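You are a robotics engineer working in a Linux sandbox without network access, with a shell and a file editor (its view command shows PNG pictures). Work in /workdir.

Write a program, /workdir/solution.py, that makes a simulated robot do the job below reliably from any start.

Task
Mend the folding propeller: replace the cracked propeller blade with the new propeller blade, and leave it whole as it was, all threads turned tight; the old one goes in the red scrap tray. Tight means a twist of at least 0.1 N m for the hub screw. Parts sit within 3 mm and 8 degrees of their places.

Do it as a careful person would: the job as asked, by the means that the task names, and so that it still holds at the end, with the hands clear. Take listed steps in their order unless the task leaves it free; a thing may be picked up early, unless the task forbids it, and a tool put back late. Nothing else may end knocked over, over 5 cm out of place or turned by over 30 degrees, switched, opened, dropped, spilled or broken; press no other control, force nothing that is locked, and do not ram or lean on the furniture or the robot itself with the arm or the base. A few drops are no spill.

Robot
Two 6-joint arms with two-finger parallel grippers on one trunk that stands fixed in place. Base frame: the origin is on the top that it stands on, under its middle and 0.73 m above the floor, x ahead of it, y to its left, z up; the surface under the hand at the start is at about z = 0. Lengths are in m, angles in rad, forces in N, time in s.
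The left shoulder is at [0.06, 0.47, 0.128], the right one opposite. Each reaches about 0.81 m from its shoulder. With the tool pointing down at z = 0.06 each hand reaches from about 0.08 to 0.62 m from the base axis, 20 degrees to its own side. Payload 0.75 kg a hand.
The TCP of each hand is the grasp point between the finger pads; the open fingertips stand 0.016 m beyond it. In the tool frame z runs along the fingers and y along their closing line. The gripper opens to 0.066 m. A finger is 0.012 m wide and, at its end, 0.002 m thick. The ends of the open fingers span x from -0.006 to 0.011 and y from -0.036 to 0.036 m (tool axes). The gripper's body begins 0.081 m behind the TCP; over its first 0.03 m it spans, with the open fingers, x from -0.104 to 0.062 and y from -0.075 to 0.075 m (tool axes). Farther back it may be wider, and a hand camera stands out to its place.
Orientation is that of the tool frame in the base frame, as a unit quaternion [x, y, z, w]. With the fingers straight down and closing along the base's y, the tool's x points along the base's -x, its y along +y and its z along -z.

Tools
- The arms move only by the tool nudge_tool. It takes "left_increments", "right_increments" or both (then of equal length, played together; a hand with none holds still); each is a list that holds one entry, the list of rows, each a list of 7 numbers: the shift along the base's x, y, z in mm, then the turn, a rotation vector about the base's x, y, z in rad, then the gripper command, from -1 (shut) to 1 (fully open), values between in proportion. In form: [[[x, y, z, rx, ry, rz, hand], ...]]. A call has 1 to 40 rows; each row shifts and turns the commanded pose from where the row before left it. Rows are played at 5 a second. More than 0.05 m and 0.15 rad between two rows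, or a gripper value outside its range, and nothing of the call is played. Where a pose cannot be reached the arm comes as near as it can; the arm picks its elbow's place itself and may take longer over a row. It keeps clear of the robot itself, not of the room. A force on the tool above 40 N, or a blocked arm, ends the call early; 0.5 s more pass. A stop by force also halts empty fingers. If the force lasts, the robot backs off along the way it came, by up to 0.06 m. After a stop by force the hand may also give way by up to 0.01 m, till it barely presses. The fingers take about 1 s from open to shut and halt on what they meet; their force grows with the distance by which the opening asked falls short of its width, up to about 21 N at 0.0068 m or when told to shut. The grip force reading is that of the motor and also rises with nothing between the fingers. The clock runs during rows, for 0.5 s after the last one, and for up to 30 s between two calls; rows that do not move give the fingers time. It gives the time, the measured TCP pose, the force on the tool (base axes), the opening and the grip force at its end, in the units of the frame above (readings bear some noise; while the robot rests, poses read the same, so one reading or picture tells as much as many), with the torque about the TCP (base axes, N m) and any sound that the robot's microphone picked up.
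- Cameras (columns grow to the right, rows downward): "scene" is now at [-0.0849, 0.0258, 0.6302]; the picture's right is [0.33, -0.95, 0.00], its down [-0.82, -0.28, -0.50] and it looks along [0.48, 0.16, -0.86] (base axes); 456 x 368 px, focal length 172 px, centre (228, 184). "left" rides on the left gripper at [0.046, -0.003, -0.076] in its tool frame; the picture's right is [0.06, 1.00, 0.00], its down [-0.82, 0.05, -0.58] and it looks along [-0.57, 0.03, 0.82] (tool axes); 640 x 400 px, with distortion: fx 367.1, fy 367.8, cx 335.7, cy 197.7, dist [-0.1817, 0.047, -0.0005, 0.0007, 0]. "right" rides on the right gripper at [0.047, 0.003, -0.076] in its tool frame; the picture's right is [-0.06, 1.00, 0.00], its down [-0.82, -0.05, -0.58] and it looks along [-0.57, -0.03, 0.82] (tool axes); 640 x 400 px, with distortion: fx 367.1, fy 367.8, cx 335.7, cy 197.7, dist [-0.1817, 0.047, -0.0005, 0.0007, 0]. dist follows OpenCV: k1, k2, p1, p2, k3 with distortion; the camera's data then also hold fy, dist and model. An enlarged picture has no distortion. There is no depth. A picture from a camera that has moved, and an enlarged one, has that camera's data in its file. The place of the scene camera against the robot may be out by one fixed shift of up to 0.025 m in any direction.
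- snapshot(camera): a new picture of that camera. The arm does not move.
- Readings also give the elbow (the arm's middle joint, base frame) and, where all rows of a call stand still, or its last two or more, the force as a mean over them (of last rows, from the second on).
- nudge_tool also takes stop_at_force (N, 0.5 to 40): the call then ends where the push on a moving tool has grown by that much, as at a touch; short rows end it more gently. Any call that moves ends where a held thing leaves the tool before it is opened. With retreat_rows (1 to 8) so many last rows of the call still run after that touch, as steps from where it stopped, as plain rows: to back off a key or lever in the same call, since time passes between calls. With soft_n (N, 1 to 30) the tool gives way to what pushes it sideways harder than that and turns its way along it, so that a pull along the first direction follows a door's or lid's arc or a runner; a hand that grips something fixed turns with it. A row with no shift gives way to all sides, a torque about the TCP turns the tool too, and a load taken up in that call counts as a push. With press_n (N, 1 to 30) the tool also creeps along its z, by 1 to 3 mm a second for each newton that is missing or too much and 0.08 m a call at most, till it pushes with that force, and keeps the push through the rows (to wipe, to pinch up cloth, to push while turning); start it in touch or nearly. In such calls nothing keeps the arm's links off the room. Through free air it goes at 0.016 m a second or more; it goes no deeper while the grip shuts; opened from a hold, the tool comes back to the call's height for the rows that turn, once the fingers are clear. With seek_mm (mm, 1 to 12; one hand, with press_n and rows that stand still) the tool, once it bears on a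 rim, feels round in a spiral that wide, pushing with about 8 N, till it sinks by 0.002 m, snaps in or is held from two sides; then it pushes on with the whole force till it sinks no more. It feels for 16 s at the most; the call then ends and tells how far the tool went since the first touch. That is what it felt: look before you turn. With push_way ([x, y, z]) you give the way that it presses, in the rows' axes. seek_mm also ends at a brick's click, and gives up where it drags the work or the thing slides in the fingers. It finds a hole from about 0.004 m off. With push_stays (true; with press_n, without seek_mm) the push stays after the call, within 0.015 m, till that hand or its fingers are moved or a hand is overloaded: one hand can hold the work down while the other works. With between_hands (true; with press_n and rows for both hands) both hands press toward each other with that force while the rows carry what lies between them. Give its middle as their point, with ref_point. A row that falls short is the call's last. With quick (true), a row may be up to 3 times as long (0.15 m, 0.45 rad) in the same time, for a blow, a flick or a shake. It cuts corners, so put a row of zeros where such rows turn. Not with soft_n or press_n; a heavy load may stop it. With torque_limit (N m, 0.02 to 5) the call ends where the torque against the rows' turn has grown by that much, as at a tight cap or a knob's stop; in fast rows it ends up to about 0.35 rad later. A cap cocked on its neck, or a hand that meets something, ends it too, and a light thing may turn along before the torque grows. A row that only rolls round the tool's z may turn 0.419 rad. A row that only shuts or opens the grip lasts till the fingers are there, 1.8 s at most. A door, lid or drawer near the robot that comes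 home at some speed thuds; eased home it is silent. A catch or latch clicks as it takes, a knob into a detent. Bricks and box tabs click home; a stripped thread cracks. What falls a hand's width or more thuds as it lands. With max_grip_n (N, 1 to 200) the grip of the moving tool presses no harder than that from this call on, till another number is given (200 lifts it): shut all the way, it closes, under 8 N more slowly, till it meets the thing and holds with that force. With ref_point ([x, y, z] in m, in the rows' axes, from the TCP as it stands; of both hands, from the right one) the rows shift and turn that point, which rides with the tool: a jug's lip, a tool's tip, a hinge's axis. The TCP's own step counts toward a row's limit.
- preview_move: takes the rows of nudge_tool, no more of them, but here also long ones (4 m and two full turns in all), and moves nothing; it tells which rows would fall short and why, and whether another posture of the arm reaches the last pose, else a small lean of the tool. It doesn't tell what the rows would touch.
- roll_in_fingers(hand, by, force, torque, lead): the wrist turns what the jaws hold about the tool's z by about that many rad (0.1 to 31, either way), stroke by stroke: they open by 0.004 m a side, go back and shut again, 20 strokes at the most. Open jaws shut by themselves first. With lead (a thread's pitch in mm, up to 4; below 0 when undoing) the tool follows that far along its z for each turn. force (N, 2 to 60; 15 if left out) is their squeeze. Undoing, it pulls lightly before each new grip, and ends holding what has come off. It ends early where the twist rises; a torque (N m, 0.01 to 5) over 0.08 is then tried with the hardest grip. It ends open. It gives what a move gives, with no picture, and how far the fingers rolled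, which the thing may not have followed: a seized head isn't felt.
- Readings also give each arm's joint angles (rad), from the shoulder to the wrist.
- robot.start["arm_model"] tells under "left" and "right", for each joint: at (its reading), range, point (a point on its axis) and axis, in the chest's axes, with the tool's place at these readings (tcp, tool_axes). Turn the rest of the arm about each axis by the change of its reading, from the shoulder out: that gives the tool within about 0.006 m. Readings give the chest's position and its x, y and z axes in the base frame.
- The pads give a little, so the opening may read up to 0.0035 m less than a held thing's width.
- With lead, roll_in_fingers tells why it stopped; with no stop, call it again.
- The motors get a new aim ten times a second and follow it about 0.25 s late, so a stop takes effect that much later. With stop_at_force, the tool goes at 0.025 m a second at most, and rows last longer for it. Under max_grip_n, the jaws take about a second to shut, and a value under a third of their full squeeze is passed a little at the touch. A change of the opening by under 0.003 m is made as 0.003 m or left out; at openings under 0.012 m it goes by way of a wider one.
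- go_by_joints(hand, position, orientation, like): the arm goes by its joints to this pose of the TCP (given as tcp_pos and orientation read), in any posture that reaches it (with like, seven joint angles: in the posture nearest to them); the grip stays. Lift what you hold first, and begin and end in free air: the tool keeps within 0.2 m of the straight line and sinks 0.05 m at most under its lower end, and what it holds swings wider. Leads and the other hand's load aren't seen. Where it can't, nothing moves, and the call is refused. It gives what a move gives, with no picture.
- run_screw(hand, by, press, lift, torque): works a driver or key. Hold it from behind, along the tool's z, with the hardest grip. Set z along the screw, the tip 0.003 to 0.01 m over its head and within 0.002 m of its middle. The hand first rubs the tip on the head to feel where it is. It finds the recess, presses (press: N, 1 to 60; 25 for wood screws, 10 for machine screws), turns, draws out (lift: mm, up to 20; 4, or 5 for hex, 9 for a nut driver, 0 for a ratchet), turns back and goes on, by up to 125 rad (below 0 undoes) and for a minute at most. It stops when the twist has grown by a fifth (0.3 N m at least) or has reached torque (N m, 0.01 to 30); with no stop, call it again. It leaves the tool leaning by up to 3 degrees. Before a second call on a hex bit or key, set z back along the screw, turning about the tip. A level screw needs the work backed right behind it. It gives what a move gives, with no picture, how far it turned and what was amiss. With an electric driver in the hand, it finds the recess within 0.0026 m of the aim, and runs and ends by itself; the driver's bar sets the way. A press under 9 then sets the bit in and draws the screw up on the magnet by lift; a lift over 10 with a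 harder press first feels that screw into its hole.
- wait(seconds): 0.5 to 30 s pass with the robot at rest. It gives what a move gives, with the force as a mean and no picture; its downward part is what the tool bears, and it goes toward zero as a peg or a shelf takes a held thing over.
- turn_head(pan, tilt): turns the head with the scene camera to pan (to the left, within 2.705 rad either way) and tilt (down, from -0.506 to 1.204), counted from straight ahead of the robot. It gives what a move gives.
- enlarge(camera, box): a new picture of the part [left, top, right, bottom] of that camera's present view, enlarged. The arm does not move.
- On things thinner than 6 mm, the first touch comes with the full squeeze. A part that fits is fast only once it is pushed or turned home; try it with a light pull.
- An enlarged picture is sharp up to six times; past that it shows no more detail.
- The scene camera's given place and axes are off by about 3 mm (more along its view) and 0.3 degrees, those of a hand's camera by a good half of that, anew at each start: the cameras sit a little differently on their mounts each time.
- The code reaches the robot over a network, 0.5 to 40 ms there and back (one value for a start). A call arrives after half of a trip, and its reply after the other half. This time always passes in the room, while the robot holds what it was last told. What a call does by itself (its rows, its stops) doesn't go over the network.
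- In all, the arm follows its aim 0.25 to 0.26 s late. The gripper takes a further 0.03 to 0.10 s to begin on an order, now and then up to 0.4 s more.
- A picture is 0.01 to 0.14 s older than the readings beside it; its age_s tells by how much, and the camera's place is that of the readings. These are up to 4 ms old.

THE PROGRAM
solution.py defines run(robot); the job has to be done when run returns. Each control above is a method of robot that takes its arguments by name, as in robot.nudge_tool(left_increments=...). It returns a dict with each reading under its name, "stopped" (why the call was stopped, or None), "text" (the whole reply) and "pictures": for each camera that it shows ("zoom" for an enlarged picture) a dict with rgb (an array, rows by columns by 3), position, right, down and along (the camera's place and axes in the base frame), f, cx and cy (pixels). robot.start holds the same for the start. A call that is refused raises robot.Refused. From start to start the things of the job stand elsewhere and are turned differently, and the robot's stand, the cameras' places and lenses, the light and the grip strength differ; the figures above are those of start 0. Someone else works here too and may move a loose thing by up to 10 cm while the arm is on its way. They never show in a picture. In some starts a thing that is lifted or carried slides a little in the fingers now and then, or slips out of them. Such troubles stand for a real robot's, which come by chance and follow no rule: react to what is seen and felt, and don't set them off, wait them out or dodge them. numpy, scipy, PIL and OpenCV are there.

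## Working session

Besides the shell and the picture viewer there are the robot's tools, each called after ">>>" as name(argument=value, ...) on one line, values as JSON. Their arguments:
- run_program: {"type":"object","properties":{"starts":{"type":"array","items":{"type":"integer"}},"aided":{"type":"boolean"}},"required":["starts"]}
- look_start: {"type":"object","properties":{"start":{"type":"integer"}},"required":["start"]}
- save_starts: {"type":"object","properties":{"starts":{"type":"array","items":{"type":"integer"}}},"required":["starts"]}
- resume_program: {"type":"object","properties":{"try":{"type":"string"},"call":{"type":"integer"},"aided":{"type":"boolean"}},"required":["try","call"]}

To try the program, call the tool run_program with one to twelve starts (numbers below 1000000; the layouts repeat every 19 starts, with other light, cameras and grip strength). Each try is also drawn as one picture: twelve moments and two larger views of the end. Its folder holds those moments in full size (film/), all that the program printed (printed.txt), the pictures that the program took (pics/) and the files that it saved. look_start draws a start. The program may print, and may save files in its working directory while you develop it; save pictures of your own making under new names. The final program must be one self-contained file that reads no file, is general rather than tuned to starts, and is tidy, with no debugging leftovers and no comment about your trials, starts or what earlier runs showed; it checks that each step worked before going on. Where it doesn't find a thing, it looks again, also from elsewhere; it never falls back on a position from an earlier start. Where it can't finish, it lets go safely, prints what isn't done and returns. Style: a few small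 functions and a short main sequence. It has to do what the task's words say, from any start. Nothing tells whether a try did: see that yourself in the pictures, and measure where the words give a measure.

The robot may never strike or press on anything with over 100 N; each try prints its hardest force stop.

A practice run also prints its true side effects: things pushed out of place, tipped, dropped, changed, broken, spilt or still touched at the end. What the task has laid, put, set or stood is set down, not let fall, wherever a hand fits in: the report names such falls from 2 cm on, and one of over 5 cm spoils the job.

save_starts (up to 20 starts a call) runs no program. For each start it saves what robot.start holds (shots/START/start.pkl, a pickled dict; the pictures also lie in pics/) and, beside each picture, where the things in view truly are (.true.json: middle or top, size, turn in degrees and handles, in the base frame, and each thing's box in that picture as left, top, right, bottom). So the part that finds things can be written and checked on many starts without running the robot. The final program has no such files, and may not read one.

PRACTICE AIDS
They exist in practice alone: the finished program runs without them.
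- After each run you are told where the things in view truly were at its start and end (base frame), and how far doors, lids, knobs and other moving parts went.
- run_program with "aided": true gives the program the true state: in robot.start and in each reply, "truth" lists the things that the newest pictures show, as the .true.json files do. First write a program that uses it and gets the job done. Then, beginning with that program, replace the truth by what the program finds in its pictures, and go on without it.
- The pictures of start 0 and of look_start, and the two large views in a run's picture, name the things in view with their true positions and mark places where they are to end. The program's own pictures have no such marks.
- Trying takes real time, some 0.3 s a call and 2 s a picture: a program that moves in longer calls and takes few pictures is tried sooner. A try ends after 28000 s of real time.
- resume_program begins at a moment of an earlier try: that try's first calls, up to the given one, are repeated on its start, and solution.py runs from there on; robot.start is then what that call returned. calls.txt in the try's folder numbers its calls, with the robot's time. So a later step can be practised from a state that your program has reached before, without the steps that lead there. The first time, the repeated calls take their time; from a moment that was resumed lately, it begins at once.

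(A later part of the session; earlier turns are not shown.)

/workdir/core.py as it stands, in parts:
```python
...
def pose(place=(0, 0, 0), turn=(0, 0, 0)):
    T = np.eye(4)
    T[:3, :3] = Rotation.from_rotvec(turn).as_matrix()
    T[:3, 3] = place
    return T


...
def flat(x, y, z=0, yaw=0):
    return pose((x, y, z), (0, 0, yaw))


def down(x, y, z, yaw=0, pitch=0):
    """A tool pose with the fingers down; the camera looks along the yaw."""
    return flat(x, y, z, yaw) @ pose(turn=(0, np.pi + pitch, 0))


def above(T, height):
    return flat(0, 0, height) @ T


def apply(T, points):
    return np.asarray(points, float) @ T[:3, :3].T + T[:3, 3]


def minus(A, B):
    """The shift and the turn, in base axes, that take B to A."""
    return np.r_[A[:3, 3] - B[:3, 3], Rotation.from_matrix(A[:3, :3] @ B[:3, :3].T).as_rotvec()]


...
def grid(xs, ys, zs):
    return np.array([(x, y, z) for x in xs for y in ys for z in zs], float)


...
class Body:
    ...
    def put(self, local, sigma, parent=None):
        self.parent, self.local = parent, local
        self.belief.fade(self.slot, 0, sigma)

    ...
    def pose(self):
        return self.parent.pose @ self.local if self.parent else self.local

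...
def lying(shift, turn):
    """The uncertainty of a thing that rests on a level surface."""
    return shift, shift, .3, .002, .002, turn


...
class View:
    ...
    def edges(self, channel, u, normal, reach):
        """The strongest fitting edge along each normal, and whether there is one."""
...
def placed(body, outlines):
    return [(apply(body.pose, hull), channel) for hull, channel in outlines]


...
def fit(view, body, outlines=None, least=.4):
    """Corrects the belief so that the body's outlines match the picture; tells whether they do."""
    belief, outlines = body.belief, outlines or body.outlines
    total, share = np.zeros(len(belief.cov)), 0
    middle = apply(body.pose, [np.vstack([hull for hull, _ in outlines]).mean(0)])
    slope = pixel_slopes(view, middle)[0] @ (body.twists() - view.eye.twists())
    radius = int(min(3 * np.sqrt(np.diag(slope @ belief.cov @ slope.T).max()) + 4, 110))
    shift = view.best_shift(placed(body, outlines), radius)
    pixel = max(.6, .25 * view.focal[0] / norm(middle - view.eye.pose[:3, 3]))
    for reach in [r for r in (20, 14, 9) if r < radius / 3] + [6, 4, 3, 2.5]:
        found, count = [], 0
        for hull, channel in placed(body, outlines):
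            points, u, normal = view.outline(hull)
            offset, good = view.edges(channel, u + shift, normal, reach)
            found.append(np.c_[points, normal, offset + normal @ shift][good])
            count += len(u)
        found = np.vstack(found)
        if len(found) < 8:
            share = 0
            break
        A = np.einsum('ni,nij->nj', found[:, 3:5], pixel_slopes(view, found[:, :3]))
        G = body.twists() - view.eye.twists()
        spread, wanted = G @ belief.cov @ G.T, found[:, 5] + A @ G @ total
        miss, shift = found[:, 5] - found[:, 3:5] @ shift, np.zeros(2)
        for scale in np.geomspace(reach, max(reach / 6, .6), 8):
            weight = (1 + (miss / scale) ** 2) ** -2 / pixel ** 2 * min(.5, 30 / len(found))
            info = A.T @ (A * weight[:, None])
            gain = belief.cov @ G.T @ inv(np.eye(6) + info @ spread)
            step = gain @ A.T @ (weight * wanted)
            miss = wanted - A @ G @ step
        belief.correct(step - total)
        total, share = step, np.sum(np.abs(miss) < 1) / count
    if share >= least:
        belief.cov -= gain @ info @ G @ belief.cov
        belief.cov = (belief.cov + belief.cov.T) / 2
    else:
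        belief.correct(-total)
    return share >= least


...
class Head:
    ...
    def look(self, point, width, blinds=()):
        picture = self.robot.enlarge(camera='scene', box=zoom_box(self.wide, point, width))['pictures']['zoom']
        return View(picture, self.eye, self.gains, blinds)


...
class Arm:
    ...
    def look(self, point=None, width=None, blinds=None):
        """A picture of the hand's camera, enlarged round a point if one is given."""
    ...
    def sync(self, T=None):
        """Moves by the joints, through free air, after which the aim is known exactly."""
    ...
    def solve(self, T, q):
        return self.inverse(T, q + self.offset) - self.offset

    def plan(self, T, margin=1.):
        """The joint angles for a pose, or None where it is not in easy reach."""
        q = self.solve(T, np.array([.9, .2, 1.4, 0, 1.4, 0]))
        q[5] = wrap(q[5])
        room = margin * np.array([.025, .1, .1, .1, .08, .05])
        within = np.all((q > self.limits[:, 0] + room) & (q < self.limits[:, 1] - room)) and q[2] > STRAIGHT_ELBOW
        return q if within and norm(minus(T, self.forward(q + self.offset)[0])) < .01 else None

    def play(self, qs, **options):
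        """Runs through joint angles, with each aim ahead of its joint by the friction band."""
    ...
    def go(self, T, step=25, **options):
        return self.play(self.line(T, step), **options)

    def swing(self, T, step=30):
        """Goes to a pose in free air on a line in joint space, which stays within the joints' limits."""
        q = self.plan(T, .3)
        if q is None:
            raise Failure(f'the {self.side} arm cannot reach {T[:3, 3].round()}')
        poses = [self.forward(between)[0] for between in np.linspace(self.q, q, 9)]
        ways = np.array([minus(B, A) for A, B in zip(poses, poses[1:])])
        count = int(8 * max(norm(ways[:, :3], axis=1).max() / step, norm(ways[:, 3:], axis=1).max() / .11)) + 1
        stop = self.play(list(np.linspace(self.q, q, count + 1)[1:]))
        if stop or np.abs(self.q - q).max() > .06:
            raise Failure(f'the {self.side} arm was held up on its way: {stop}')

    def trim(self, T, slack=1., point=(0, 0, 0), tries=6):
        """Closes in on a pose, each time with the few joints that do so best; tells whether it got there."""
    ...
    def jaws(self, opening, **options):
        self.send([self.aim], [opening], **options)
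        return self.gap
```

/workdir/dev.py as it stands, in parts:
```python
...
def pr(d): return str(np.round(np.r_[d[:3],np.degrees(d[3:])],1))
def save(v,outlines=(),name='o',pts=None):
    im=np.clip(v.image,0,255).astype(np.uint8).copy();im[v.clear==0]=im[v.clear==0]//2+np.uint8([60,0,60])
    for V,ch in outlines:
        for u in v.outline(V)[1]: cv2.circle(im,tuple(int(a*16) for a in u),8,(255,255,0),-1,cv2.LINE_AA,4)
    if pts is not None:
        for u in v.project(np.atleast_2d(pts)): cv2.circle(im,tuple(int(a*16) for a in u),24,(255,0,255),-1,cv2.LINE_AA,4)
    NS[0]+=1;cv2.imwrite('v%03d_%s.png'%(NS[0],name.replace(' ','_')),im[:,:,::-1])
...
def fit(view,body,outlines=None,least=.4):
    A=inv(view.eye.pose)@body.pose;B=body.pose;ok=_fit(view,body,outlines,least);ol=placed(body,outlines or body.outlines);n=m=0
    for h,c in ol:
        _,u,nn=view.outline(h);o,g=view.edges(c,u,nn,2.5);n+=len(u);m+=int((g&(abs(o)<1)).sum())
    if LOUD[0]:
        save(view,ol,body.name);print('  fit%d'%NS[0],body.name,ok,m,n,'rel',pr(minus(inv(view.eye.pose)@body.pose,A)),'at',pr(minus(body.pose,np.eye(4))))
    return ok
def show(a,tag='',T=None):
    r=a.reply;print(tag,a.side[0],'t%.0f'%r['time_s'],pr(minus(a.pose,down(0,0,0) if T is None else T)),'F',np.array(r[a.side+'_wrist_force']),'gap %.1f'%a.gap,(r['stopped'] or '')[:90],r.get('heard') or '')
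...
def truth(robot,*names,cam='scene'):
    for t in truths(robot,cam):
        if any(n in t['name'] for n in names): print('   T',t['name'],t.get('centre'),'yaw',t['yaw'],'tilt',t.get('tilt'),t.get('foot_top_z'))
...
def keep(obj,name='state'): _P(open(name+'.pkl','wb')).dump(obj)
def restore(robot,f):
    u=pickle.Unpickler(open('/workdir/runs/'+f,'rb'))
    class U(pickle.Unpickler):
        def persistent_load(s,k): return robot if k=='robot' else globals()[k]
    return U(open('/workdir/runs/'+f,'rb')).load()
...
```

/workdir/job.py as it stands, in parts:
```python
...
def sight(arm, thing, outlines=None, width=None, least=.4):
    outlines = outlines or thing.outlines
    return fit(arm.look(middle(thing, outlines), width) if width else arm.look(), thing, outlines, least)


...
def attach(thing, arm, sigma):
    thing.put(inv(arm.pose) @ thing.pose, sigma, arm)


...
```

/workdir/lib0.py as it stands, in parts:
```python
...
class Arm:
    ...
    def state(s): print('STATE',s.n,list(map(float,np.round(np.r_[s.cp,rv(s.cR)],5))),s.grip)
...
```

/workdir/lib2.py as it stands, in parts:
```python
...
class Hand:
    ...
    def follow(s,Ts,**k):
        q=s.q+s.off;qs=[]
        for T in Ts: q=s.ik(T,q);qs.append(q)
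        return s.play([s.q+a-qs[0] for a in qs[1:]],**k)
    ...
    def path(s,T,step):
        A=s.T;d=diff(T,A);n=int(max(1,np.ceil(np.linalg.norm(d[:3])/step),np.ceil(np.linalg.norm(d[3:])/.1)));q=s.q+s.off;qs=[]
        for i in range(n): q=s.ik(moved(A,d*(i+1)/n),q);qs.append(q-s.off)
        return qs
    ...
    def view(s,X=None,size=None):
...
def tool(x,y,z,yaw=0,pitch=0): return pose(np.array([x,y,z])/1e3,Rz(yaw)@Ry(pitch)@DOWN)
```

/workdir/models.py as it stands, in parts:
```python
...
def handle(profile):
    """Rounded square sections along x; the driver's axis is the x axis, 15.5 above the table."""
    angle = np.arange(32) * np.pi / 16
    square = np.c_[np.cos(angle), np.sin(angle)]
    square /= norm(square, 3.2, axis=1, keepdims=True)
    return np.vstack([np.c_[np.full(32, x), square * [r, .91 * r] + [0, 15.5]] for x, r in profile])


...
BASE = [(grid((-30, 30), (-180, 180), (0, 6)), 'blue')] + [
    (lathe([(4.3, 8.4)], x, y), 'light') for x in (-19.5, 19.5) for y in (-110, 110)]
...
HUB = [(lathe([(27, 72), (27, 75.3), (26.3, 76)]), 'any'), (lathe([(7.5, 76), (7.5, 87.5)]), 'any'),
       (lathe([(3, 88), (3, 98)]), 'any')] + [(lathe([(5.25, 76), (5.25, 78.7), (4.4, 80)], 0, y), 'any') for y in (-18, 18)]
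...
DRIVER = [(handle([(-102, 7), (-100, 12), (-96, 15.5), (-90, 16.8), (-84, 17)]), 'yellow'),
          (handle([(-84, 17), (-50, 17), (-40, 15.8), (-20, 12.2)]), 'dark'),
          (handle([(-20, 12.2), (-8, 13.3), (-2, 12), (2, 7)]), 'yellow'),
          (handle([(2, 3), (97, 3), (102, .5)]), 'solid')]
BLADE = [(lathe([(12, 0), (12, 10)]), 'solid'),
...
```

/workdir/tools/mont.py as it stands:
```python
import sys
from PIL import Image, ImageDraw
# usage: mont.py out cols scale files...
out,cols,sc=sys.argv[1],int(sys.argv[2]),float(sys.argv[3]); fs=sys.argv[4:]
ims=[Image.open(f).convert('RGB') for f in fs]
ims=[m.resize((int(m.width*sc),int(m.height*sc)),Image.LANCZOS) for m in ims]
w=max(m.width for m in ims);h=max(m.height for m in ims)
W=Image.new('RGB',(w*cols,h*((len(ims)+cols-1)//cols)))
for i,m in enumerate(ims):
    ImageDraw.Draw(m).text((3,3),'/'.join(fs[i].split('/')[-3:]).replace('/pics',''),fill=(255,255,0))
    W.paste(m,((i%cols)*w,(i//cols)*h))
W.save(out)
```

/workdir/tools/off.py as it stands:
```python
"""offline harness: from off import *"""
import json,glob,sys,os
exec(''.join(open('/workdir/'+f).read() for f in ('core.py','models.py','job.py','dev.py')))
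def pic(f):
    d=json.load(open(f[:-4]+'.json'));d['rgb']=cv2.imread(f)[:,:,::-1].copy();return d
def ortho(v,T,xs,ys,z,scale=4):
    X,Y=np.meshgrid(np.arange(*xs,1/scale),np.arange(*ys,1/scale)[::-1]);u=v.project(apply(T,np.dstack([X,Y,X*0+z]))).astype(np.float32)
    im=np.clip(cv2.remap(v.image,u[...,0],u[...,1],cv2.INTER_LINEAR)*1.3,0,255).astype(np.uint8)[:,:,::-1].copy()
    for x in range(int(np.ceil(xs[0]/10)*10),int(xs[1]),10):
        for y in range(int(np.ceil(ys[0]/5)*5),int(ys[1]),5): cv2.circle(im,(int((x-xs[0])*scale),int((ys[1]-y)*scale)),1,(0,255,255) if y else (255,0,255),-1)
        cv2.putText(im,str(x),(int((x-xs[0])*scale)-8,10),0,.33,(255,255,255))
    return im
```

View /tmp/m.png

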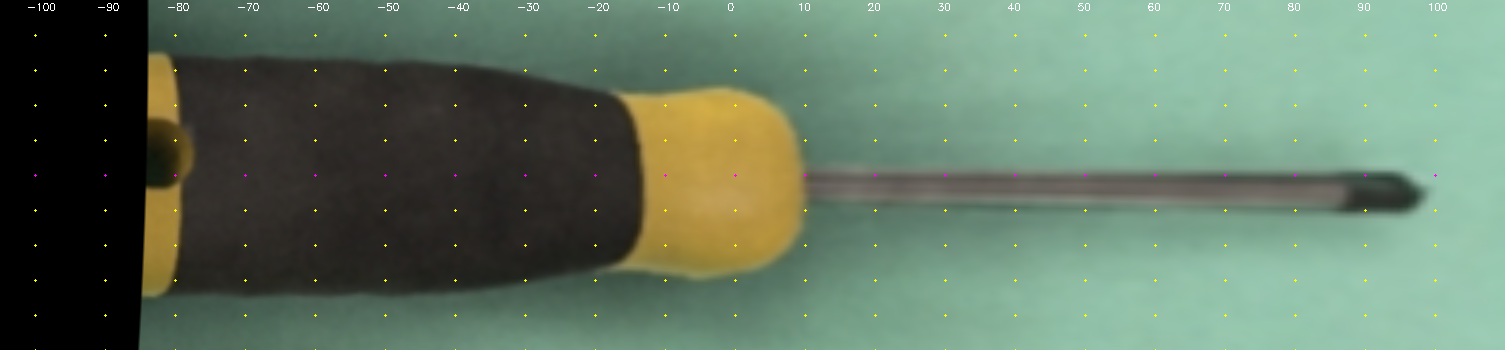

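```bash
cd /workdir && sed -i "s/(handle(\[(2, 3), (97, 3), (102, .5)\]), 'solid')/(handle([(2, 3), (97, 3), (102, .5)]), 'dark')/" models.py && cat > t1.py <<'E'
import sys;sys.path.insert(0,'tools')
from off import *
b=restore(None,'044_start10/state.pkl');R=b.right
G=down(-55,0,15.5,0,-.5)@pose((0,0,-6))
UP=pose(turn=(0,np.pi/2,0))@pose((-102,0,-15.5))
print(R.pivots, R.tool[:3,3])
for hub in [(305,0),(355,-50),(255,-50),(305,-100),(355,-150)]:
  for y in (18,-18):
    s=''
    for yaw in np.arange(-270,91,10):
        T=flat(hub[0],hub[1]+y,78,np.radians(yaw))@UP@G;q=R.plan(T)
        s+='-' if q is None else str(int(min(abs(q[4])*10,9)))
    print(hub,y,s)
for yaw in np.arange(-190,-40,15):
    T=flat(305,-100,78,np.radians(yaw))@UP@G;print(yaw,R.plan(T))
E
python3 t1.py
```

```text
[[  60.  -470.    80.1]
 [  60.  -470.   128.1]
 [ 108.  -413.2  424.8]
 [ 236.5 -261.1  443.6]
 [ 300.7 -185.   453.1]
 [ 299.9 -186.1  348.3]] [ 299.2 -187.1  253.3]
(305, 0) 18 -------------63224689999-------------
(305, 0) -18 -------------531247999999------------
(355, -50) 18 ------9--998642236899999-------------
(355, -50) -18 -----99999986322468999999------------
(255, -50) 18 --------------422468999999-----------
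(255, -50) -18 --------------4224699999999----------
(305, -100) 18 ------------74213589999999-----------
(305, -100) -18 ----9------964224689999999-----------
(355, -150) 18 ----999999975213589999999------------
(355, -150) -18 ---9999999974224689999999------------
-190 None
-175 None
-160 None
-145 [ 1.223 -0.203  2.128 -1.139  0.592 -1.664]
-130 [ 1.065 -0.264  2.187 -0.755  0.251 -2.227]
-115 [ 0.888 -0.26   2.183  0.946  0.292  2.176]
-100 [ 0.735 -0.191  2.116  1.22   0.638  1.723]
-85 [ 0.632 -0.078  1.994  1.221  0.961  1.552]
-70 [0.581 0.059 1.828 1.171 1.246 1.448]
-55 [0.569 0.207 1.628 1.111 1.504 1.375]
```

```bash
cd /workdir && python3 - <<'E'
s=open('core.py').read()
s=s.replace('''    def swing(self, T, step=30):''','''    def follow(self, poses, **options):
        """Makes the steps between these poses from where the hand is, even if something holds it up."""
        qs = [self.solve(poses[0], self.q)]
        for T in poses[1:]:
            qs.append(self.solve(T, qs[-1]))
        return self.play([self.q + q - qs[0] for q in qs[1:]], **options)

    def swing(self, T, step=30):''')
open('core.py','w').write(s)
E
cat > e.py <<'E'
UP=pose(turn=(0,np.pi/2,0))@pose((-102,0,-15.5))
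def run(robot):
    b=restore(robot,'044_start10/state.pkl');R=b.right;D=b.driver;D.outlines=DRIVER
    R.sync();D.put(D.pose,lying(4,.05));R.go(D.pose@down(-75,0,100));sight(R,D,least=.2)
    G=down(-55,0,15.5,0,-.5)@pose((0,0,-6))
    R.go(D.pose@G@pose((0,0,-40)));sight(R,D,least=.2);R.go(D.pose@G,8);R.trim(D.pose@G,1.5);b.home=D.pose
    R.jaws(44);R.jaws(0);show(R,'shut',D.pose@G);attach(D,R,(3,1,2,.03,.05,.08));R.go(above(R.pose,120));sight(R,D,least=.2);print(pr(minus(inv(D.local),G)));truth(robot,'driver')
    S=lambda z,yaw:b.jig.pose@flat(0,-18,z,np.radians(yaw))@UP@inv(D.local)
    R.swing(S(130,-45));sight(R,D,least=.2);R.go(S(100,-45));truth(robot,'driver')
    sight(R,b.jig,HUB+BASE,least=.2);sight(R,b.jig,HUB,70,least=.2);save(R.look(apply(D.pose,(102,0,15.5)),30),placed(D,DRIVER))
    keep(b)
E
./mk
```

```text
(no output)
```

>>> resume_program(try="044_start10", call=127, aided=true)

```text
start 10: the program ran to its end; ended at 123 s after 24 calls; force stops 6, the hardest at 62 N; side effects: pr driver is still touched; picture: runs/046_start10/film.png
truly, at the start (base frame, m): propeller blade middle [0.305, -0.004, 0.067], turned 90.0 degrees; propeller blade middle [0.228, 0.184, 0.005], turned 71.0 degrees; hub plate middle [0.305, -0.1, 0.08], turned -90.0 degrees; spinner cap middle [0.305, -0.1, 0.094], turned -90.0 degrees; cracked propeller blade middle [0.305, -0.196, 0.067], turned -90.0 degrees; scrap top [0.42, 0.12, 0.004], turned -90.0 degrees; red scrap tray middle [0.42, 0.12, 0.011], turned -90.0 degrees; screw block middle [0.4, -0.156, 0.004], turned -108.0 degrees; cross screwdriver middle [0.143, -0.237, 0.015], turned 109.0 degrees; propeller leaflet middle [0.583, -0.066, 0.133], turned -89.0 degrees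; camera lens middle [0.41, 0.355, 0.015], turned -90.0 degrees; lens cap middle [0.225, 0.355, 0.006], turned -90.0 degrees; gimbal yoke middle [0.57, -0.43, 0.033], turned -92.0 degrees
truly, at the end (base frame, m): propeller blade middle [0.305, -0.004, 0.067], turned 90.0 degrees; propeller blade middle [0.228, 0.184, 0.005], turned 71.0 degrees; hub plate middle [0.305, -0.1, 0.08], turned -90.0 degrees; hub screw middle [0.305, -0.082, 0.073], turned -90.0 degrees; hub screw middle [0.305, -0.118, 0.073], turned -90.0 degrees; spinner cap middle [0.293, -0.369, 0.018], turned -89.0 degrees; cracked propeller blade middle [0.305, -0.196, 0.067], turned -90.0 degrees; scrap top [0.42, 0.12, 0.004], turned -90.0 degrees; cross screwdriver middle [0.308, -0.116, 0.204], turned -132.0 degrees; lens cap middle [0.225, 0.355, 0.006], turned -90.0 degrees; camera lens middle [0.41, 0.355, 0.015], turned -90.0 degrees; large silver thumb nut middle [0.225, 0.43, 0.007], turned -90.0 degrees; survey camera middle [0.41, 0.465, 0.022], turned -90.0 degrees; screw block middle [0.4, -0.156, 0.004], turned -108.0 degrees; pan motor middle [0.225, 0.505, 0.01], turned -90.0 degrees; propeller leaflet middle [0.583, -0.066, 0.133], turned -89.0 degrees
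  fit1 screwdriver True 109 217 rel [-0.6  1.9  2.   0.  -1.3  1.9] at [ 149.  -230.3   -0.4    0.    -0.    98.6]
  fit2 screwdriver True 96 233 rel [ 0.2  0.1  0.5  0.   0.1 -0. ] at [ 149.1 -229.7   -0.4    0.    -0.    98.6]
  !! right t106.9 stopped in row 1 (right hand): the force on the tool passed its limit at 45 N (the readings are from after the 
  !! right t108.5 stopped in row 1 (right hand): the force on the tool passed its limit at 53 N (the readings are from after the 
  !! right t109.5 stopped in row 1 (right hand): the force on the tool passed its limit at 47 N (the readings are from after the 
  !! right t110.5 stopped in row 1 (right hand): the force on the tool passed its limit at 47 N (the readings are from after the 
  !! right t112.3 stopped in row 1 (right hand): the force on the tool passed its limit at 62 N (the readings are from after the 
shut r t113 [-6.4 -1.9  1.1 -0.1  0.1  1.8] F [-2.1 -0.1  2.5] gap 32.2  
  fit3 screwdriver False 15 271 rel [ 0.  0. -0. -0.  0.  0.] at [ 148.8 -229.3  119.4   -0.2   -0.2   99. ]
[-1.   6.6  1.   0.1  0.1  1.8]
   T cross screwdriver [0.139, -0.233, 0.134] yaw 95.0 tilt 1 [0.118, 0.15]
  fit4 screwdriver False 23 271 rel [-0.3  0.2 -0.2 -0.2 -0.1  0. ] at [ 305.1 -113.8  228.1   34.8   84.4  -36.2]
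   T cross screwdriver [0.308, -0.116, 0.204] yaw -132.0 tilt 90 [0.101, 0.308]
  fit5 jig True 131 196 rel [ 2.6  0.5 -0.7 -0.1  0.4 -0.2] at [ 312.7 -102.4    0.3   -0.1   -0.1    0. ]
  fit6 jig True 133 445 rel [ 0.1  0.3  0.1 -0.   0.   0. ] at [ 312.7 -102.4    0.3   -0.1   -0.1    0. ]
```

```bash
cd /workdir/runs/046_start10 && ls film | tr '\n' ' '; sed -n '127,150p' calls.txt | awk '{printf "%s | ", $0}'; python3 ../../tools/mont.py /tmp/m.png 3 0.85 v002*.png v003*.png v004*.png v005*.png v006*.png v007*.png
```

```text
00_69s.png 01_74s.png 02_80s.png 03_86s.png 04_91s.png 05_97s.png 06_108s.png 07_113s.png 08_115s.png 09_122s.png 10_122s.png 11_123s.png 127 100.6 s snapshot | 128 101.4 s go_by_joints | 129 102.2 s nudge_tool | 130 102.2 s snapshot | 131 104.1 s nudge_tool | 132 104.1 s snapshot | 133 105.9 s nudge_tool | 134 106.9 s nudge_tool | 135 107.7 s nudge_tool | 136 108.5 s nudge_tool | 137 109.5 s nudge_tool | 138 110.5 s nudge_tool | 139 111.5 s nudge_tool | 140 112.3 s nudge_tool | 141 113.4 s nudge_tool | 142 115.0 s nudge_tool | 143 115.0 s snapshot | 144 115.2 s snapshot | 145 121.1 s nudge_tool | 146 121.2 s snapshot | 147 122.3 s nudge_tool | 148 122.3 s snapshot | 149 122.4 s snapshot | 150 122.5 s enlarge | 
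```

View /tmp/m.png

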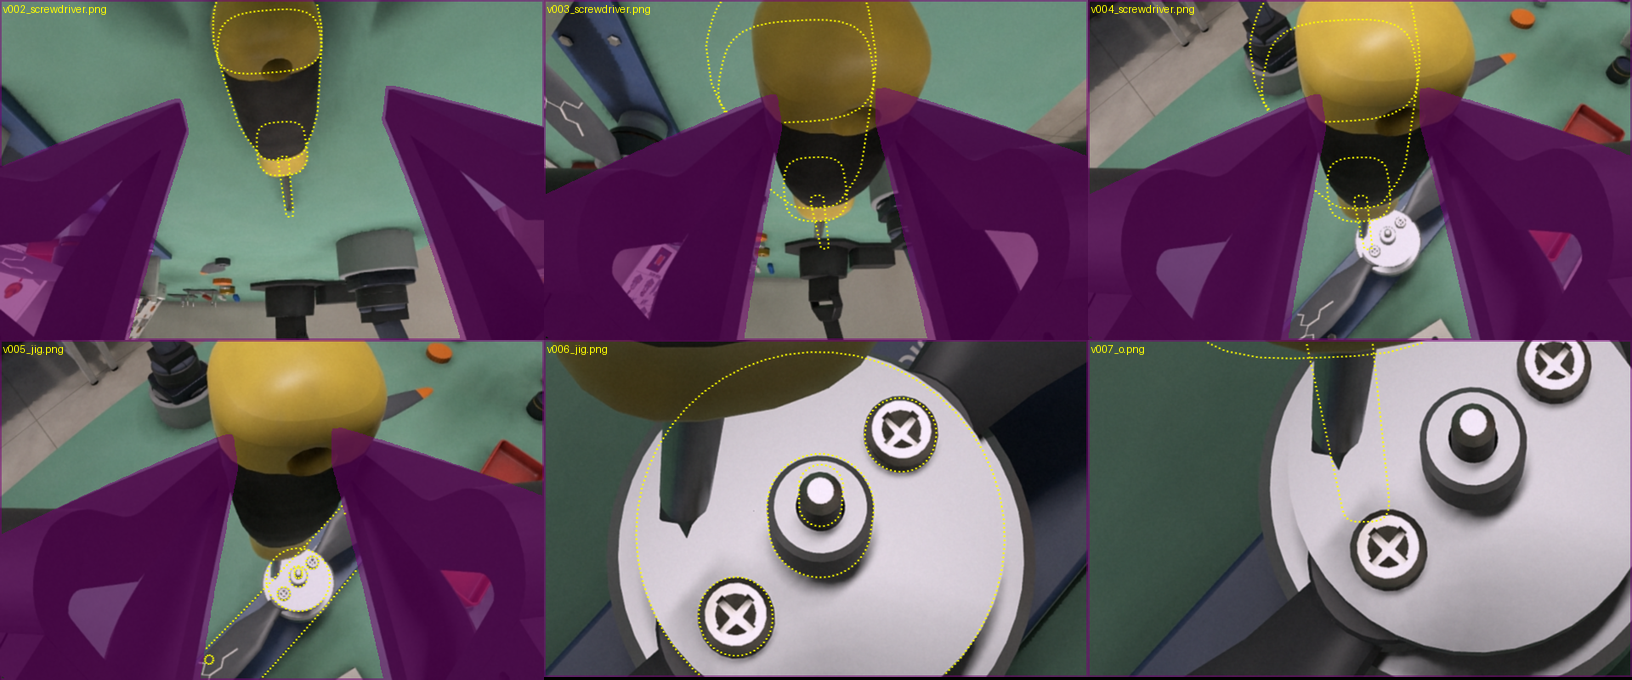

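```bash
cd /workdir && cat > e.py <<'E'
UP=pose(turn=(0,np.pi/2,0))@pose((-157,0,0))
COLLAR=[(handle([(-20, 12.2), (-8, 13.3), (-2, 12), (2, 7)])+(55,0,-15.5),'yellow')]
STRIP=[(grid((100,152),(-2.9,2.9),(-.1,.1)),'dark')]
def run(robot):
    b=restore(robot,'046_start10/state.pkl');R=b.right;D=b.driver
    G=down(0,0,0,0,-.5)@pose((0,0,-6))
    D.put(inv(G),(2,.7,2,0,.05,.07),R)
    S=lambda z,yaw:b.jig.pose@flat(0,-18,z,np.radians(yaw))@UP@inv(D.local)
    def tip(): return apply(inv(b.jig.pose)@D.pose,(157,0,0))
    def look(w=40):
        v=R.look(apply(D.pose,(157,0,0)),w);fit(v,D,STRIP,.2);fit(v,b.jig,HUB[1:],.2);print('tip',tip())
    print(tip());look(70)
    for z in (88,84):
        R.go(S(z,-45));R.trim(S(z,-45),1,apply(D.local,(157,0,0)));look();print(pr(minus(inv(D.local),G)))
    R.trim(S(83,-45),1,apply(D.local,(157,0,0)));look();truth(robot,'driver','screw',cam='right')
    keep(b)
E
./mk
```

```text
(no output)
```

>>> resume_program(try="046_start10", call=150, aided=true)

```text
start 10: the program ran to its end; ended at 133 s after 18 calls; force stops 5, the hardest at 62 N; side effects: pr driver is still touched; picture: runs/047_start10/film.png
truly, at the start (base frame, m): propeller blade middle [0.305, -0.004, 0.067], turned 90.0 degrees; propeller blade middle [0.228, 0.184, 0.005], turned 71.0 degrees; hub plate middle [0.305, -0.1, 0.08], turned -90.0 degrees; spinner cap middle [0.305, -0.1, 0.094], turned -90.0 degrees; cracked propeller blade middle [0.305, -0.196, 0.067], turned -90.0 degrees; scrap top [0.42, 0.12, 0.004], turned -90.0 degrees; red scrap tray middle [0.42, 0.12, 0.011], turned -90.0 degrees; screw block middle [0.4, -0.156, 0.004], turned -108.0 degrees; cross screwdriver middle [0.143, -0.237, 0.015],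 turned 109.0 degrees; propeller leaflet middle [0.583, -0.066, 0.133], turned -89.0 degrees; camera lens middle [0.41, 0.355, 0.015], turned -90.0 degrees; lens cap middle [0.225, 0.355, 0.006], turned -90.0 degrees; gimbal yoke middle [0.57, -0.43, 0.033], turned -92.0 degrees
truly, at the end (base frame, m): propeller blade middle [0.305, -0.004, 0.067], turned 90.0 degrees; propeller blade middle [0.228, 0.184, 0.005], turned 71.0 degrees; hub plate middle [0.305, -0.1, 0.08], turned -90.0 degrees; hub screw middle [0.305, -0.082, 0.073], turned -90.0 degrees; hub screw middle [0.305, -0.118, 0.073], turned -90.0 degrees; spinner cap middle [0.293, -0.369, 0.018], turned -89.0 degrees; cracked propeller blade middle [0.305, -0.196, 0.067], turned -90.0 degrees; scrap top [0.42, 0.12, 0.004], turned -90.0 degrees; cross screwdriver middle [0.3, -0.122, 0.187], turned -134.0 degrees; lens cap middle [0.225, 0.355, 0.006], turned -90.0 degrees; camera lens middle [0.41, 0.355, 0.015], turned -90.0 degrees; large silver thumb nut middle [0.225, 0.43, 0.007], turned -90.0 degrees; screw block middle [0.4, -0.156, 0.004], turned -108.0 degrees; survey camera middle [0.41, 0.465, 0.022], turned -90.0 degrees; pan motor middle [0.225, 0.505, 0.01], turned -90.0 degrees; propeller leaflet middle [0.583, -0.066, 0.133], turned -89.0 degrees
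[  6.949 -10.627 101.424]
  fit1 screwdriver True 14 76 rel [ 0.1  1.1 -0.1 -0.4  0.9 -0.4] at [ 317.9 -116.8  258.5   37.1   83.7  -33.8]
  fit2 jig True 118 224 rel [-0.1  0.2  0.1 -0.  -0.   0. ] at [ 312.6 -102.4    0.3   -0.1   -0.1    0. ]
tip [ 10.378 -10.262 101.496]
  fit3 screwdriver False 1 76 rel [-0. -0. -0. -0.  0.  0.] at [ 312.5 -120.9  244.1   35.1   85.2  -35.2]
  fit4 jig True 117 218 rel [ 0.2  0.2 -0.  -0.   0.   0. ] at [ 312.6 -102.5    0.3   -0.1   -0.1    0. ]
tip [ -1.084 -18.414  86.981]
[-0.3  0.1 -1.  -0.   0.4 -1. ]
  fit5 screwdriver False 2 76 rel [ 0. -0. -0.  0.  0. -0.] at [ 311.6 -120.4  240.9   35.4   84.8  -35.1]
  fit6 jig True 97 216 rel [ 0.3 -0.3 -0.2  0.   0.  -0. ] at [ 312.6 -102.4    0.3   -0.1   -0.1    0. ]
tip [ -0.426 -17.905  83.35 ]
[-0.3  0.1 -1.  -0.   0.4 -1. ]
  fit7 screwdriver False 2 76 rel [-0. -0. -0.  0. -0.  0.] at [ 311.5 -120.5  240.8   35.4   84.8  -35.1]
  fit8 jig True 101 216 rel [ 0.1 -0.1 -0.1  0.   0.  -0. ] at [ 312.5 -102.4    0.3   -0.1   -0.1   -0. ]
tip [ -0.434 -17.9    83.478]
   T hub screw [0.305, -0.082, 0.073] yaw -90.0 tilt 0 [0.065, 0.08]
   T hub screw [0.305, -0.118, 0.073] yaw -90.0 tilt 0 [0.065, 0.08]
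   T cross screwdriver [0.3, -0.122, 0.186] yaw -134.0 tilt 90 [0.083, 0.29]
   T screw block [0.4, -0.156, 0.004] yaw -108.0 tilt 0 [0.0, 0.007]
```

```bash
cd /workdir/runs/047_start10 && python3 ../../tools/mont.py /tmp/m.png 2 1 v001*.png v002*.png v003*.png v008*.png
```

```text
(no output)
```

View /tmp/m.png

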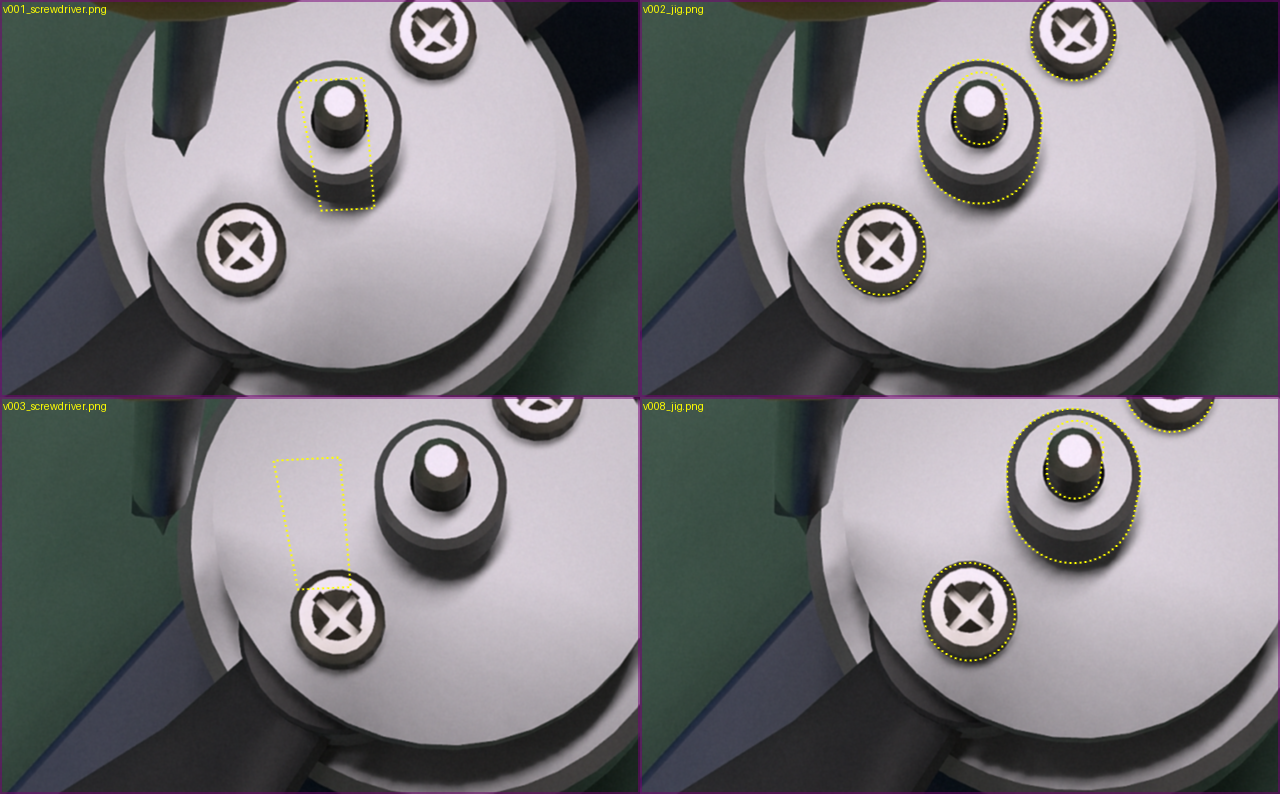

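```bash
cd /workdir && python3 - <<'E'
s=open('e.py').read()
s=s.replace("print(tip());look(70)","fit(R.look(apply(D.pose,(130,0,0)),200),D,COLLAR+STRIP,.15);print(tip());look(70)")
open('e.py','w').write(s)
E
./mk
```

```text
(no output)
```

>>> resume_program(try="046_start10", call=150, aided=true)

```text
start 10: the program ran to its end; ended at 133 s after 19 calls; force stops 0; side effects: pr driver is still touched; picture: runs/048_start10/film.png
truly, at the start (base frame, m): propeller blade middle [0.305, -0.004, 0.067], turned 90.0 degrees; propeller blade middle [0.228, 0.184, 0.005], turned 71.0 degrees; hub plate middle [0.305, -0.1, 0.08], turned -90.0 degrees; spinner cap middle [0.305, -0.1, 0.094], turned -90.0 degrees; cracked propeller blade middle [0.305, -0.196, 0.067], turned -90.0 degrees; scrap top [0.42, 0.12, 0.004], turned -90.0 degrees; red scrap tray middle [0.42, 0.12, 0.011], turned -90.0 degrees; screw block middle [0.4, -0.156, 0.004], turned -108.0 degrees; cross screwdriver middle [0.143, -0.237, 0.015], turned 109.0 degrees; propeller leaflet middle [0.583, -0.066, 0.133], turned -89.0 degrees; camera lens middle [0.41, 0.355, 0.015], turned -90.0 degrees; lens cap middle [0.225, 0.355, 0.006], turned -90.0 degrees; gimbal yoke middle [0.57, -0.43, 0.033], turned -92.0 degrees
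truly, at the end (base frame, m): propeller blade middle [0.305, -0.004, 0.067], turned 90.0 degrees; propeller blade middle [0.228, 0.184, 0.005], turned 71.0 degrees; hub plate middle [0.305, -0.1, 0.08], turned -90.0 degrees; hub screw middle [0.305, -0.082, 0.073], turned -90.0 degrees; hub screw middle [0.305, -0.118, 0.073], turned -90.0 degrees; spinner cap middle [0.293, -0.369, 0.018], turned -89.0 degrees; cracked propeller blade middle [0.305, -0.196, 0.067], turned -90.0 degrees; scrap top [0.42, 0.12, 0.004], turned -90.0 degrees; cross screwdriver middle [0.307, -0.119, 0.185], turned -51.0 degrees; lens cap middle [0.225, 0.355, 0.006], turned -90.0 degrees; camera lens middle [0.41, 0.355, 0.015], turned -90.0 degrees; large silver thumb nut middle [0.225, 0.43, 0.007], turned -90.0 degrees; screw block middle [0.4, -0.156, 0.004], turned -108.0 degrees; survey camera middle [0.41, 0.465, 0.022], turned -90.0 degrees; pan motor middle [0.225, 0.505, 0.01], turned -90.0 degrees; propeller leaflet middle [0.583, -0.066, 0.133], turned -89.0 degrees
  fit1 screwdriver True 31 106 rel [ 0.3 -0.1 -0.   1.8 -5.6  2.6] at [ 317.4 -115.7  259.    32.9   88.7  -38.6]
[ -8.481 -18.123 102.408]
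  fit2 screwdriver False 10 73 rel [-0. -0. -0. -0.  0.  0.] at [ 317.4 -115.7  258.9   32.9   88.7  -38.6]
  fit3 jig True 108 234 rel [ 0.1  0.2 -0.  -0.   0.   0. ] at [ 312.6 -102.5    0.3   -0.1   -0.1    0. ]
tip [ -8.677 -18.053 102.419]
  fit4 screwdriver True 22 73 rel [ 0.   0.  -0.2  0.1 -0.   0. ] at [ 311.9 -120.5  244.7   35.3   84.9  -35.1]
  fit5 jig True 86 218 rel [ 0.4 -0.1 -0.1  0.   0.1  0. ] at [ 312.6 -102.4    0.3   -0.1   -0.1    0. ]
tip [ -0.465 -18.061  87.222]
[ 0.1 -0.6 -0.1  0.  -2.   6.1]
  fit6 screwdriver False 2 73 rel [ 0. -0. -0.  0. -0. -0.] at [ 311.3 -119.2  240.1   35.    84.6  -35.4]
  fit7 jig True 84 217 rel [ 0.2 -0.1 -0.1  0.   0.   0. ] at [ 312.6 -102.4    0.3   -0.1   -0.1   -0. ]
tip [ -0.635 -17.891  82.678]
[ 0.1 -0.6 -0.1  0.  -2.   6.1]
  fit8 screwdriver False 6 73 rel [-0.  0. -0.  0. -0. -0.] at [ 311.8 -119.5  239.4   35.    84.7  -35.9]
  fit9 jig True 80 214 rel [ 0. -0.  0.  0.  0.  0.] at [ 312.5 -102.4    0.3   -0.1   -0.1   -0. ]
tip [ -0.854 -18.799  82.116]
   T hub screw [0.305, -0.082, 0.073] yaw -90.0 tilt 0 [0.065, 0.08]
   T hub screw [0.305, -0.118, 0.073] yaw -90.0 tilt 0 [0.065, 0.08]
   T cross screwdriver [0.307, -0.119, 0.185] yaw -51.0 tilt 87 [0.082, 0.287]
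   T screw block [0.4, -0.156, 0.004] yaw -108.0 tilt 0 [0.0, 0.007]
```

```bash
cd /workdir/runs/048_start10 && python3 ../../tools/mont.py /tmp/m.png 2 1 v001*.png v002*.png v004*.png v008*.png
```

```text
(no output)
```

View /tmp/m.png

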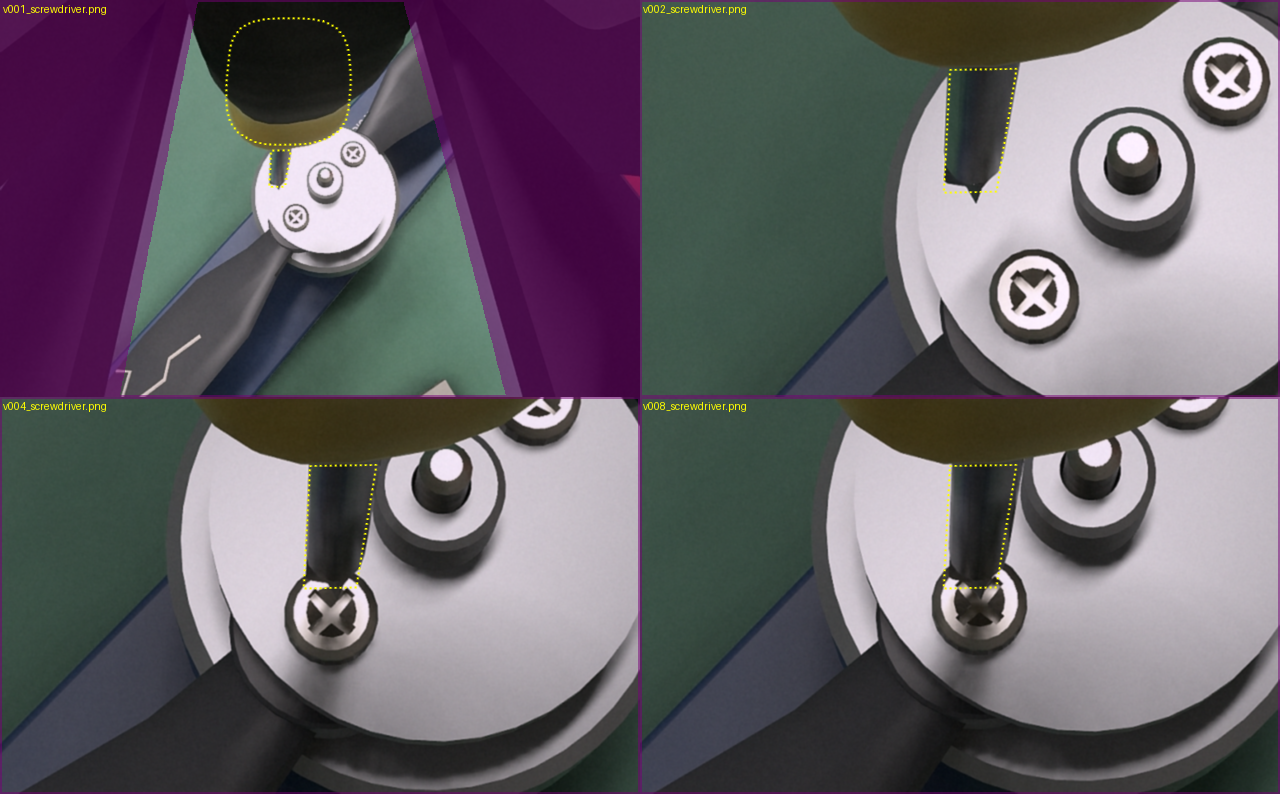

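```bash
cd /workdir && python3 - <<'E'
s=open('core.py').read()
s=s.replace("np.sum(np.abs(miss) < 1) / count","np.sum(np.abs(miss) < .4 + pixel) / count")
s=s.replace("    for reach in [r for r in (20, 14, 9) if r < radius / 3] + [6, 4, 3, 2.5]:","    for reach in [r for r in (20, 14, 9) if r < radius / 3] + [max(r, 2 + pixel) for r in (6, 4, 3, 2.5)]:")
s=s.replace("max(reach / 6, .6), 8)","max(reach / 6, .6, pixel / 2), 8)")
open('core.py','w').write(s)
s=open('dev.py').read()
s=s.replace("o,g=view.edges(c,u,nn,2.5);n+=len(u);m+=int((g&(abs(o)<1)).sum())","o,g=view.edges(c,u,nn,2+px);n+=len(u);m+=int((g&(abs(o)<.4+px)).sum())").replace(";n=m=0\n",";n=m=0;px=max(.6,.25*view.focal[0]/norm(ol[0][0].mean(0)-view.eye.pose[:3,3]))\n")
open('dev.py','w').write(s)
s=open('e.py').read()
s=s[:s.index('def run')]+'''def run(robot):
    b=restore(robot,'048_start10/state.pkl');R=b.right;D=b.driver
    S=lambda z,yaw:b.jig.pose@flat(0,-18,z,np.radians(yaw))@UP@inv(D.local)
    def st(tag):
        r=R.reply;F=np.array(r['right_wrist_force']);M=np.array(r['right_moment']);d=R.read[:3,:3]@apply(D.local,(157,0,0))/1000
        t=robot.snapshot(camera='right')['truth']
        print(tag,'tip',apply(inv(b.jig.pose)@D.pose,(157,0,0)).round(1),'yaw %.0f'%np.degrees(np.arctan2(D.pose[1,2],D.pose[0,2])),'F',F,'Mtip',(M-np.cross(d,F)).round(2),'%.1f'%R.gap,[a['yaw'] for a in t if a['name']=='hub screw'],[(a['centre'],a['tilt']) for a in t if 'driver' in a['name']])
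    R.trim(S(82,-45),1,apply(D.local,(157,0,0)));st('over')
    k=dict(press_n=8,push_way=[0,0,-1])
    R.play([R.q]*5,**k);st('down');save(R.look(apply(D.pose,(157,0,0)),40))
    for a in np.arange(-45,-115,-12):
        R.follow([S(78,y) for y in np.linspace(a,a-12,7)],**k);st(a-12)
    save(R.look(apply(D.pose,(157,0,0)),40))
    R.go(above(R.pose,20),5);st('up');save(R.look(apply(D.pose,(157,0,0)),60));keep(b)
'''
open('e.py','w').write(s)
E
./mk; tail -1 runs/048_start10/calls.txt
```

```text
169 133.4 s snapshot
```

>>> resume_program(try="048_start10", call=169, aided=true)

```text
start 10: the program ran to its end; ended at 151 s after 24 calls; force stops 0; side effects: pr driver is still touched; picture: runs/049_start10/film.png
truly, at the start (base frame, m): propeller blade middle [0.305, -0.004, 0.067], turned 90.0 degrees; propeller blade middle [0.228, 0.184, 0.005], turned 71.0 degrees; hub plate middle [0.305, -0.1, 0.08], turned -90.0 degrees; spinner cap middle [0.305, -0.1, 0.094], turned -90.0 degrees; cracked propeller blade middle [0.305, -0.196, 0.067], turned -90.0 degrees; scrap top [0.42, 0.12, 0.004], turned -90.0 degrees; red scrap tray middle [0.42, 0.12, 0.011], turned -90.0 degrees; screw block middle [0.4, -0.156, 0.004], turned -108.0 degrees; cross screwdriver middle [0.143, -0.237, 0.015], turned 109.0 degrees; propeller leaflet middle [0.583, -0.066, 0.133], turned -89.0 degrees; camera lens middle [0.41, 0.355, 0.015], turned -90.0 degrees; lens cap middle [0.225, 0.355, 0.006], turned -90.0 degrees; gimbal yoke middle [0.57, -0.43, 0.033], turned -92.0 degrees
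truly, at the end (base frame, m): propeller blade middle [0.305, -0.004, 0.067], turned 90.0 degrees; propeller blade middle [0.228, 0.184, 0.005], turned 71.0 degrees; hub plate middle [0.305, -0.1, 0.08], turned -90.0 degrees; hub screw middle [0.305, -0.082, 0.073], turned -90.0 degrees; hub screw middle [0.305, -0.118, 0.073], turned -90.0 degrees; spinner cap middle [0.293, -0.369, 0.018], turned -89.0 degrees; cracked propeller blade middle [0.305, -0.196, 0.067], turned -90.0 degrees; scrap top [0.42, 0.12, 0.004], turned -90.0 degrees; cross screwdriver middle [0.302, -0.126, 0.182], turned -106.0 degrees; lens cap middle [0.225, 0.355, 0.006], turned -90.0 degrees; camera lens middle [0.41, 0.355, 0.015], turned -90.0 degrees; large silver thumb nut middle [0.225, 0.43, 0.007], turned -90.0 degrees; screw block middle [0.4, -0.156, 0.004], turned -108.0 degrees; survey camera middle [0.41, 0.465, 0.022], turned -90.0 degrees; pan motor middle [0.225, 0.505, 0.01], turned -90.0 degrees; propeller leaflet middle [0.583, -0.066, 0.133], turned -89.0 degrees
over tip [  0.2 -17.9  81.7] yaw -45 F [-1.  -1.   1.5] Mtip [ 0.12 -0.2   0.05] 32.1 [-90.0, -90.0] [([0.307, -0.119, 0.183], 87)]
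down tip [ -2.6 -14.1  80.9] yaw -46 F [ 6.9  1.5 12.2] Mtip [-0.71  1.09  0.33] 32.0 [-90.0, -90.0] [([0.307, -0.117, 0.182], 87)]
-57 tip [ -2.4 -11.5  81.5] yaw -57 F [ 7.7  2.5 11. ] Mtip [-0.83  1.3   0.44] 31.9 [-90.0, -90.0] [([0.305, -0.118, 0.182], 87)]
-69 tip [-1.5 -9.4 81.8] yaw -69 F [ 7.5  1.2 11. ] Mtip [-0.59  1.23  0.42] 31.9 [-90.0, -90.0] [([0.305, -0.119, 0.182], 87)]
-81 tip [-0.6 -8.3 82. ] yaw -81 F [ 7.   2.6 10.5] Mtip [-0.59  1.22  0.33] 31.9 [-90.0, -90.0] [([0.304, -0.119, 0.182], 87)]
-93 tip [-0.1 -7.7 81.7] yaw -93 F [ 6.8  4.1 10.2] Mtip [-0.7   1.18  0.38] 31.9 [-90.0, -90.0] [([0.303, -0.12, 0.182], 88)]
-105 tip [ 0.4 -7.8 80.9] yaw -105 F [ 5.4  2.8 10.3] Mtip [-0.54  0.91  0.27] 31.9 [-90.0, -90.0] [([0.302, -0.121, 0.182], 89)]
-117 tip [ 1.  -7.9 78.9] yaw -117 F [5.6 2.8 8.9] Mtip [-0.47  0.88  0.21] 31.9 [-90.0, -90.0] [([0.301, -0.12, 0.182], 89)]
up tip [ -1.8 -19.2  79.1] yaw -118 F [ 1.6  1.4 -7. ] Mtip [-0.04  0.42 -0.03] 31.7 [-90.0, -90.0] [([0.302, -0.126, 0.182], 88)]
```

```bash
cd /workdir/runs/049_start10 && python3 ../../tools/mont.py /tmp/m.png 3 0.9 v00*.png
```

```text
(no output)
```

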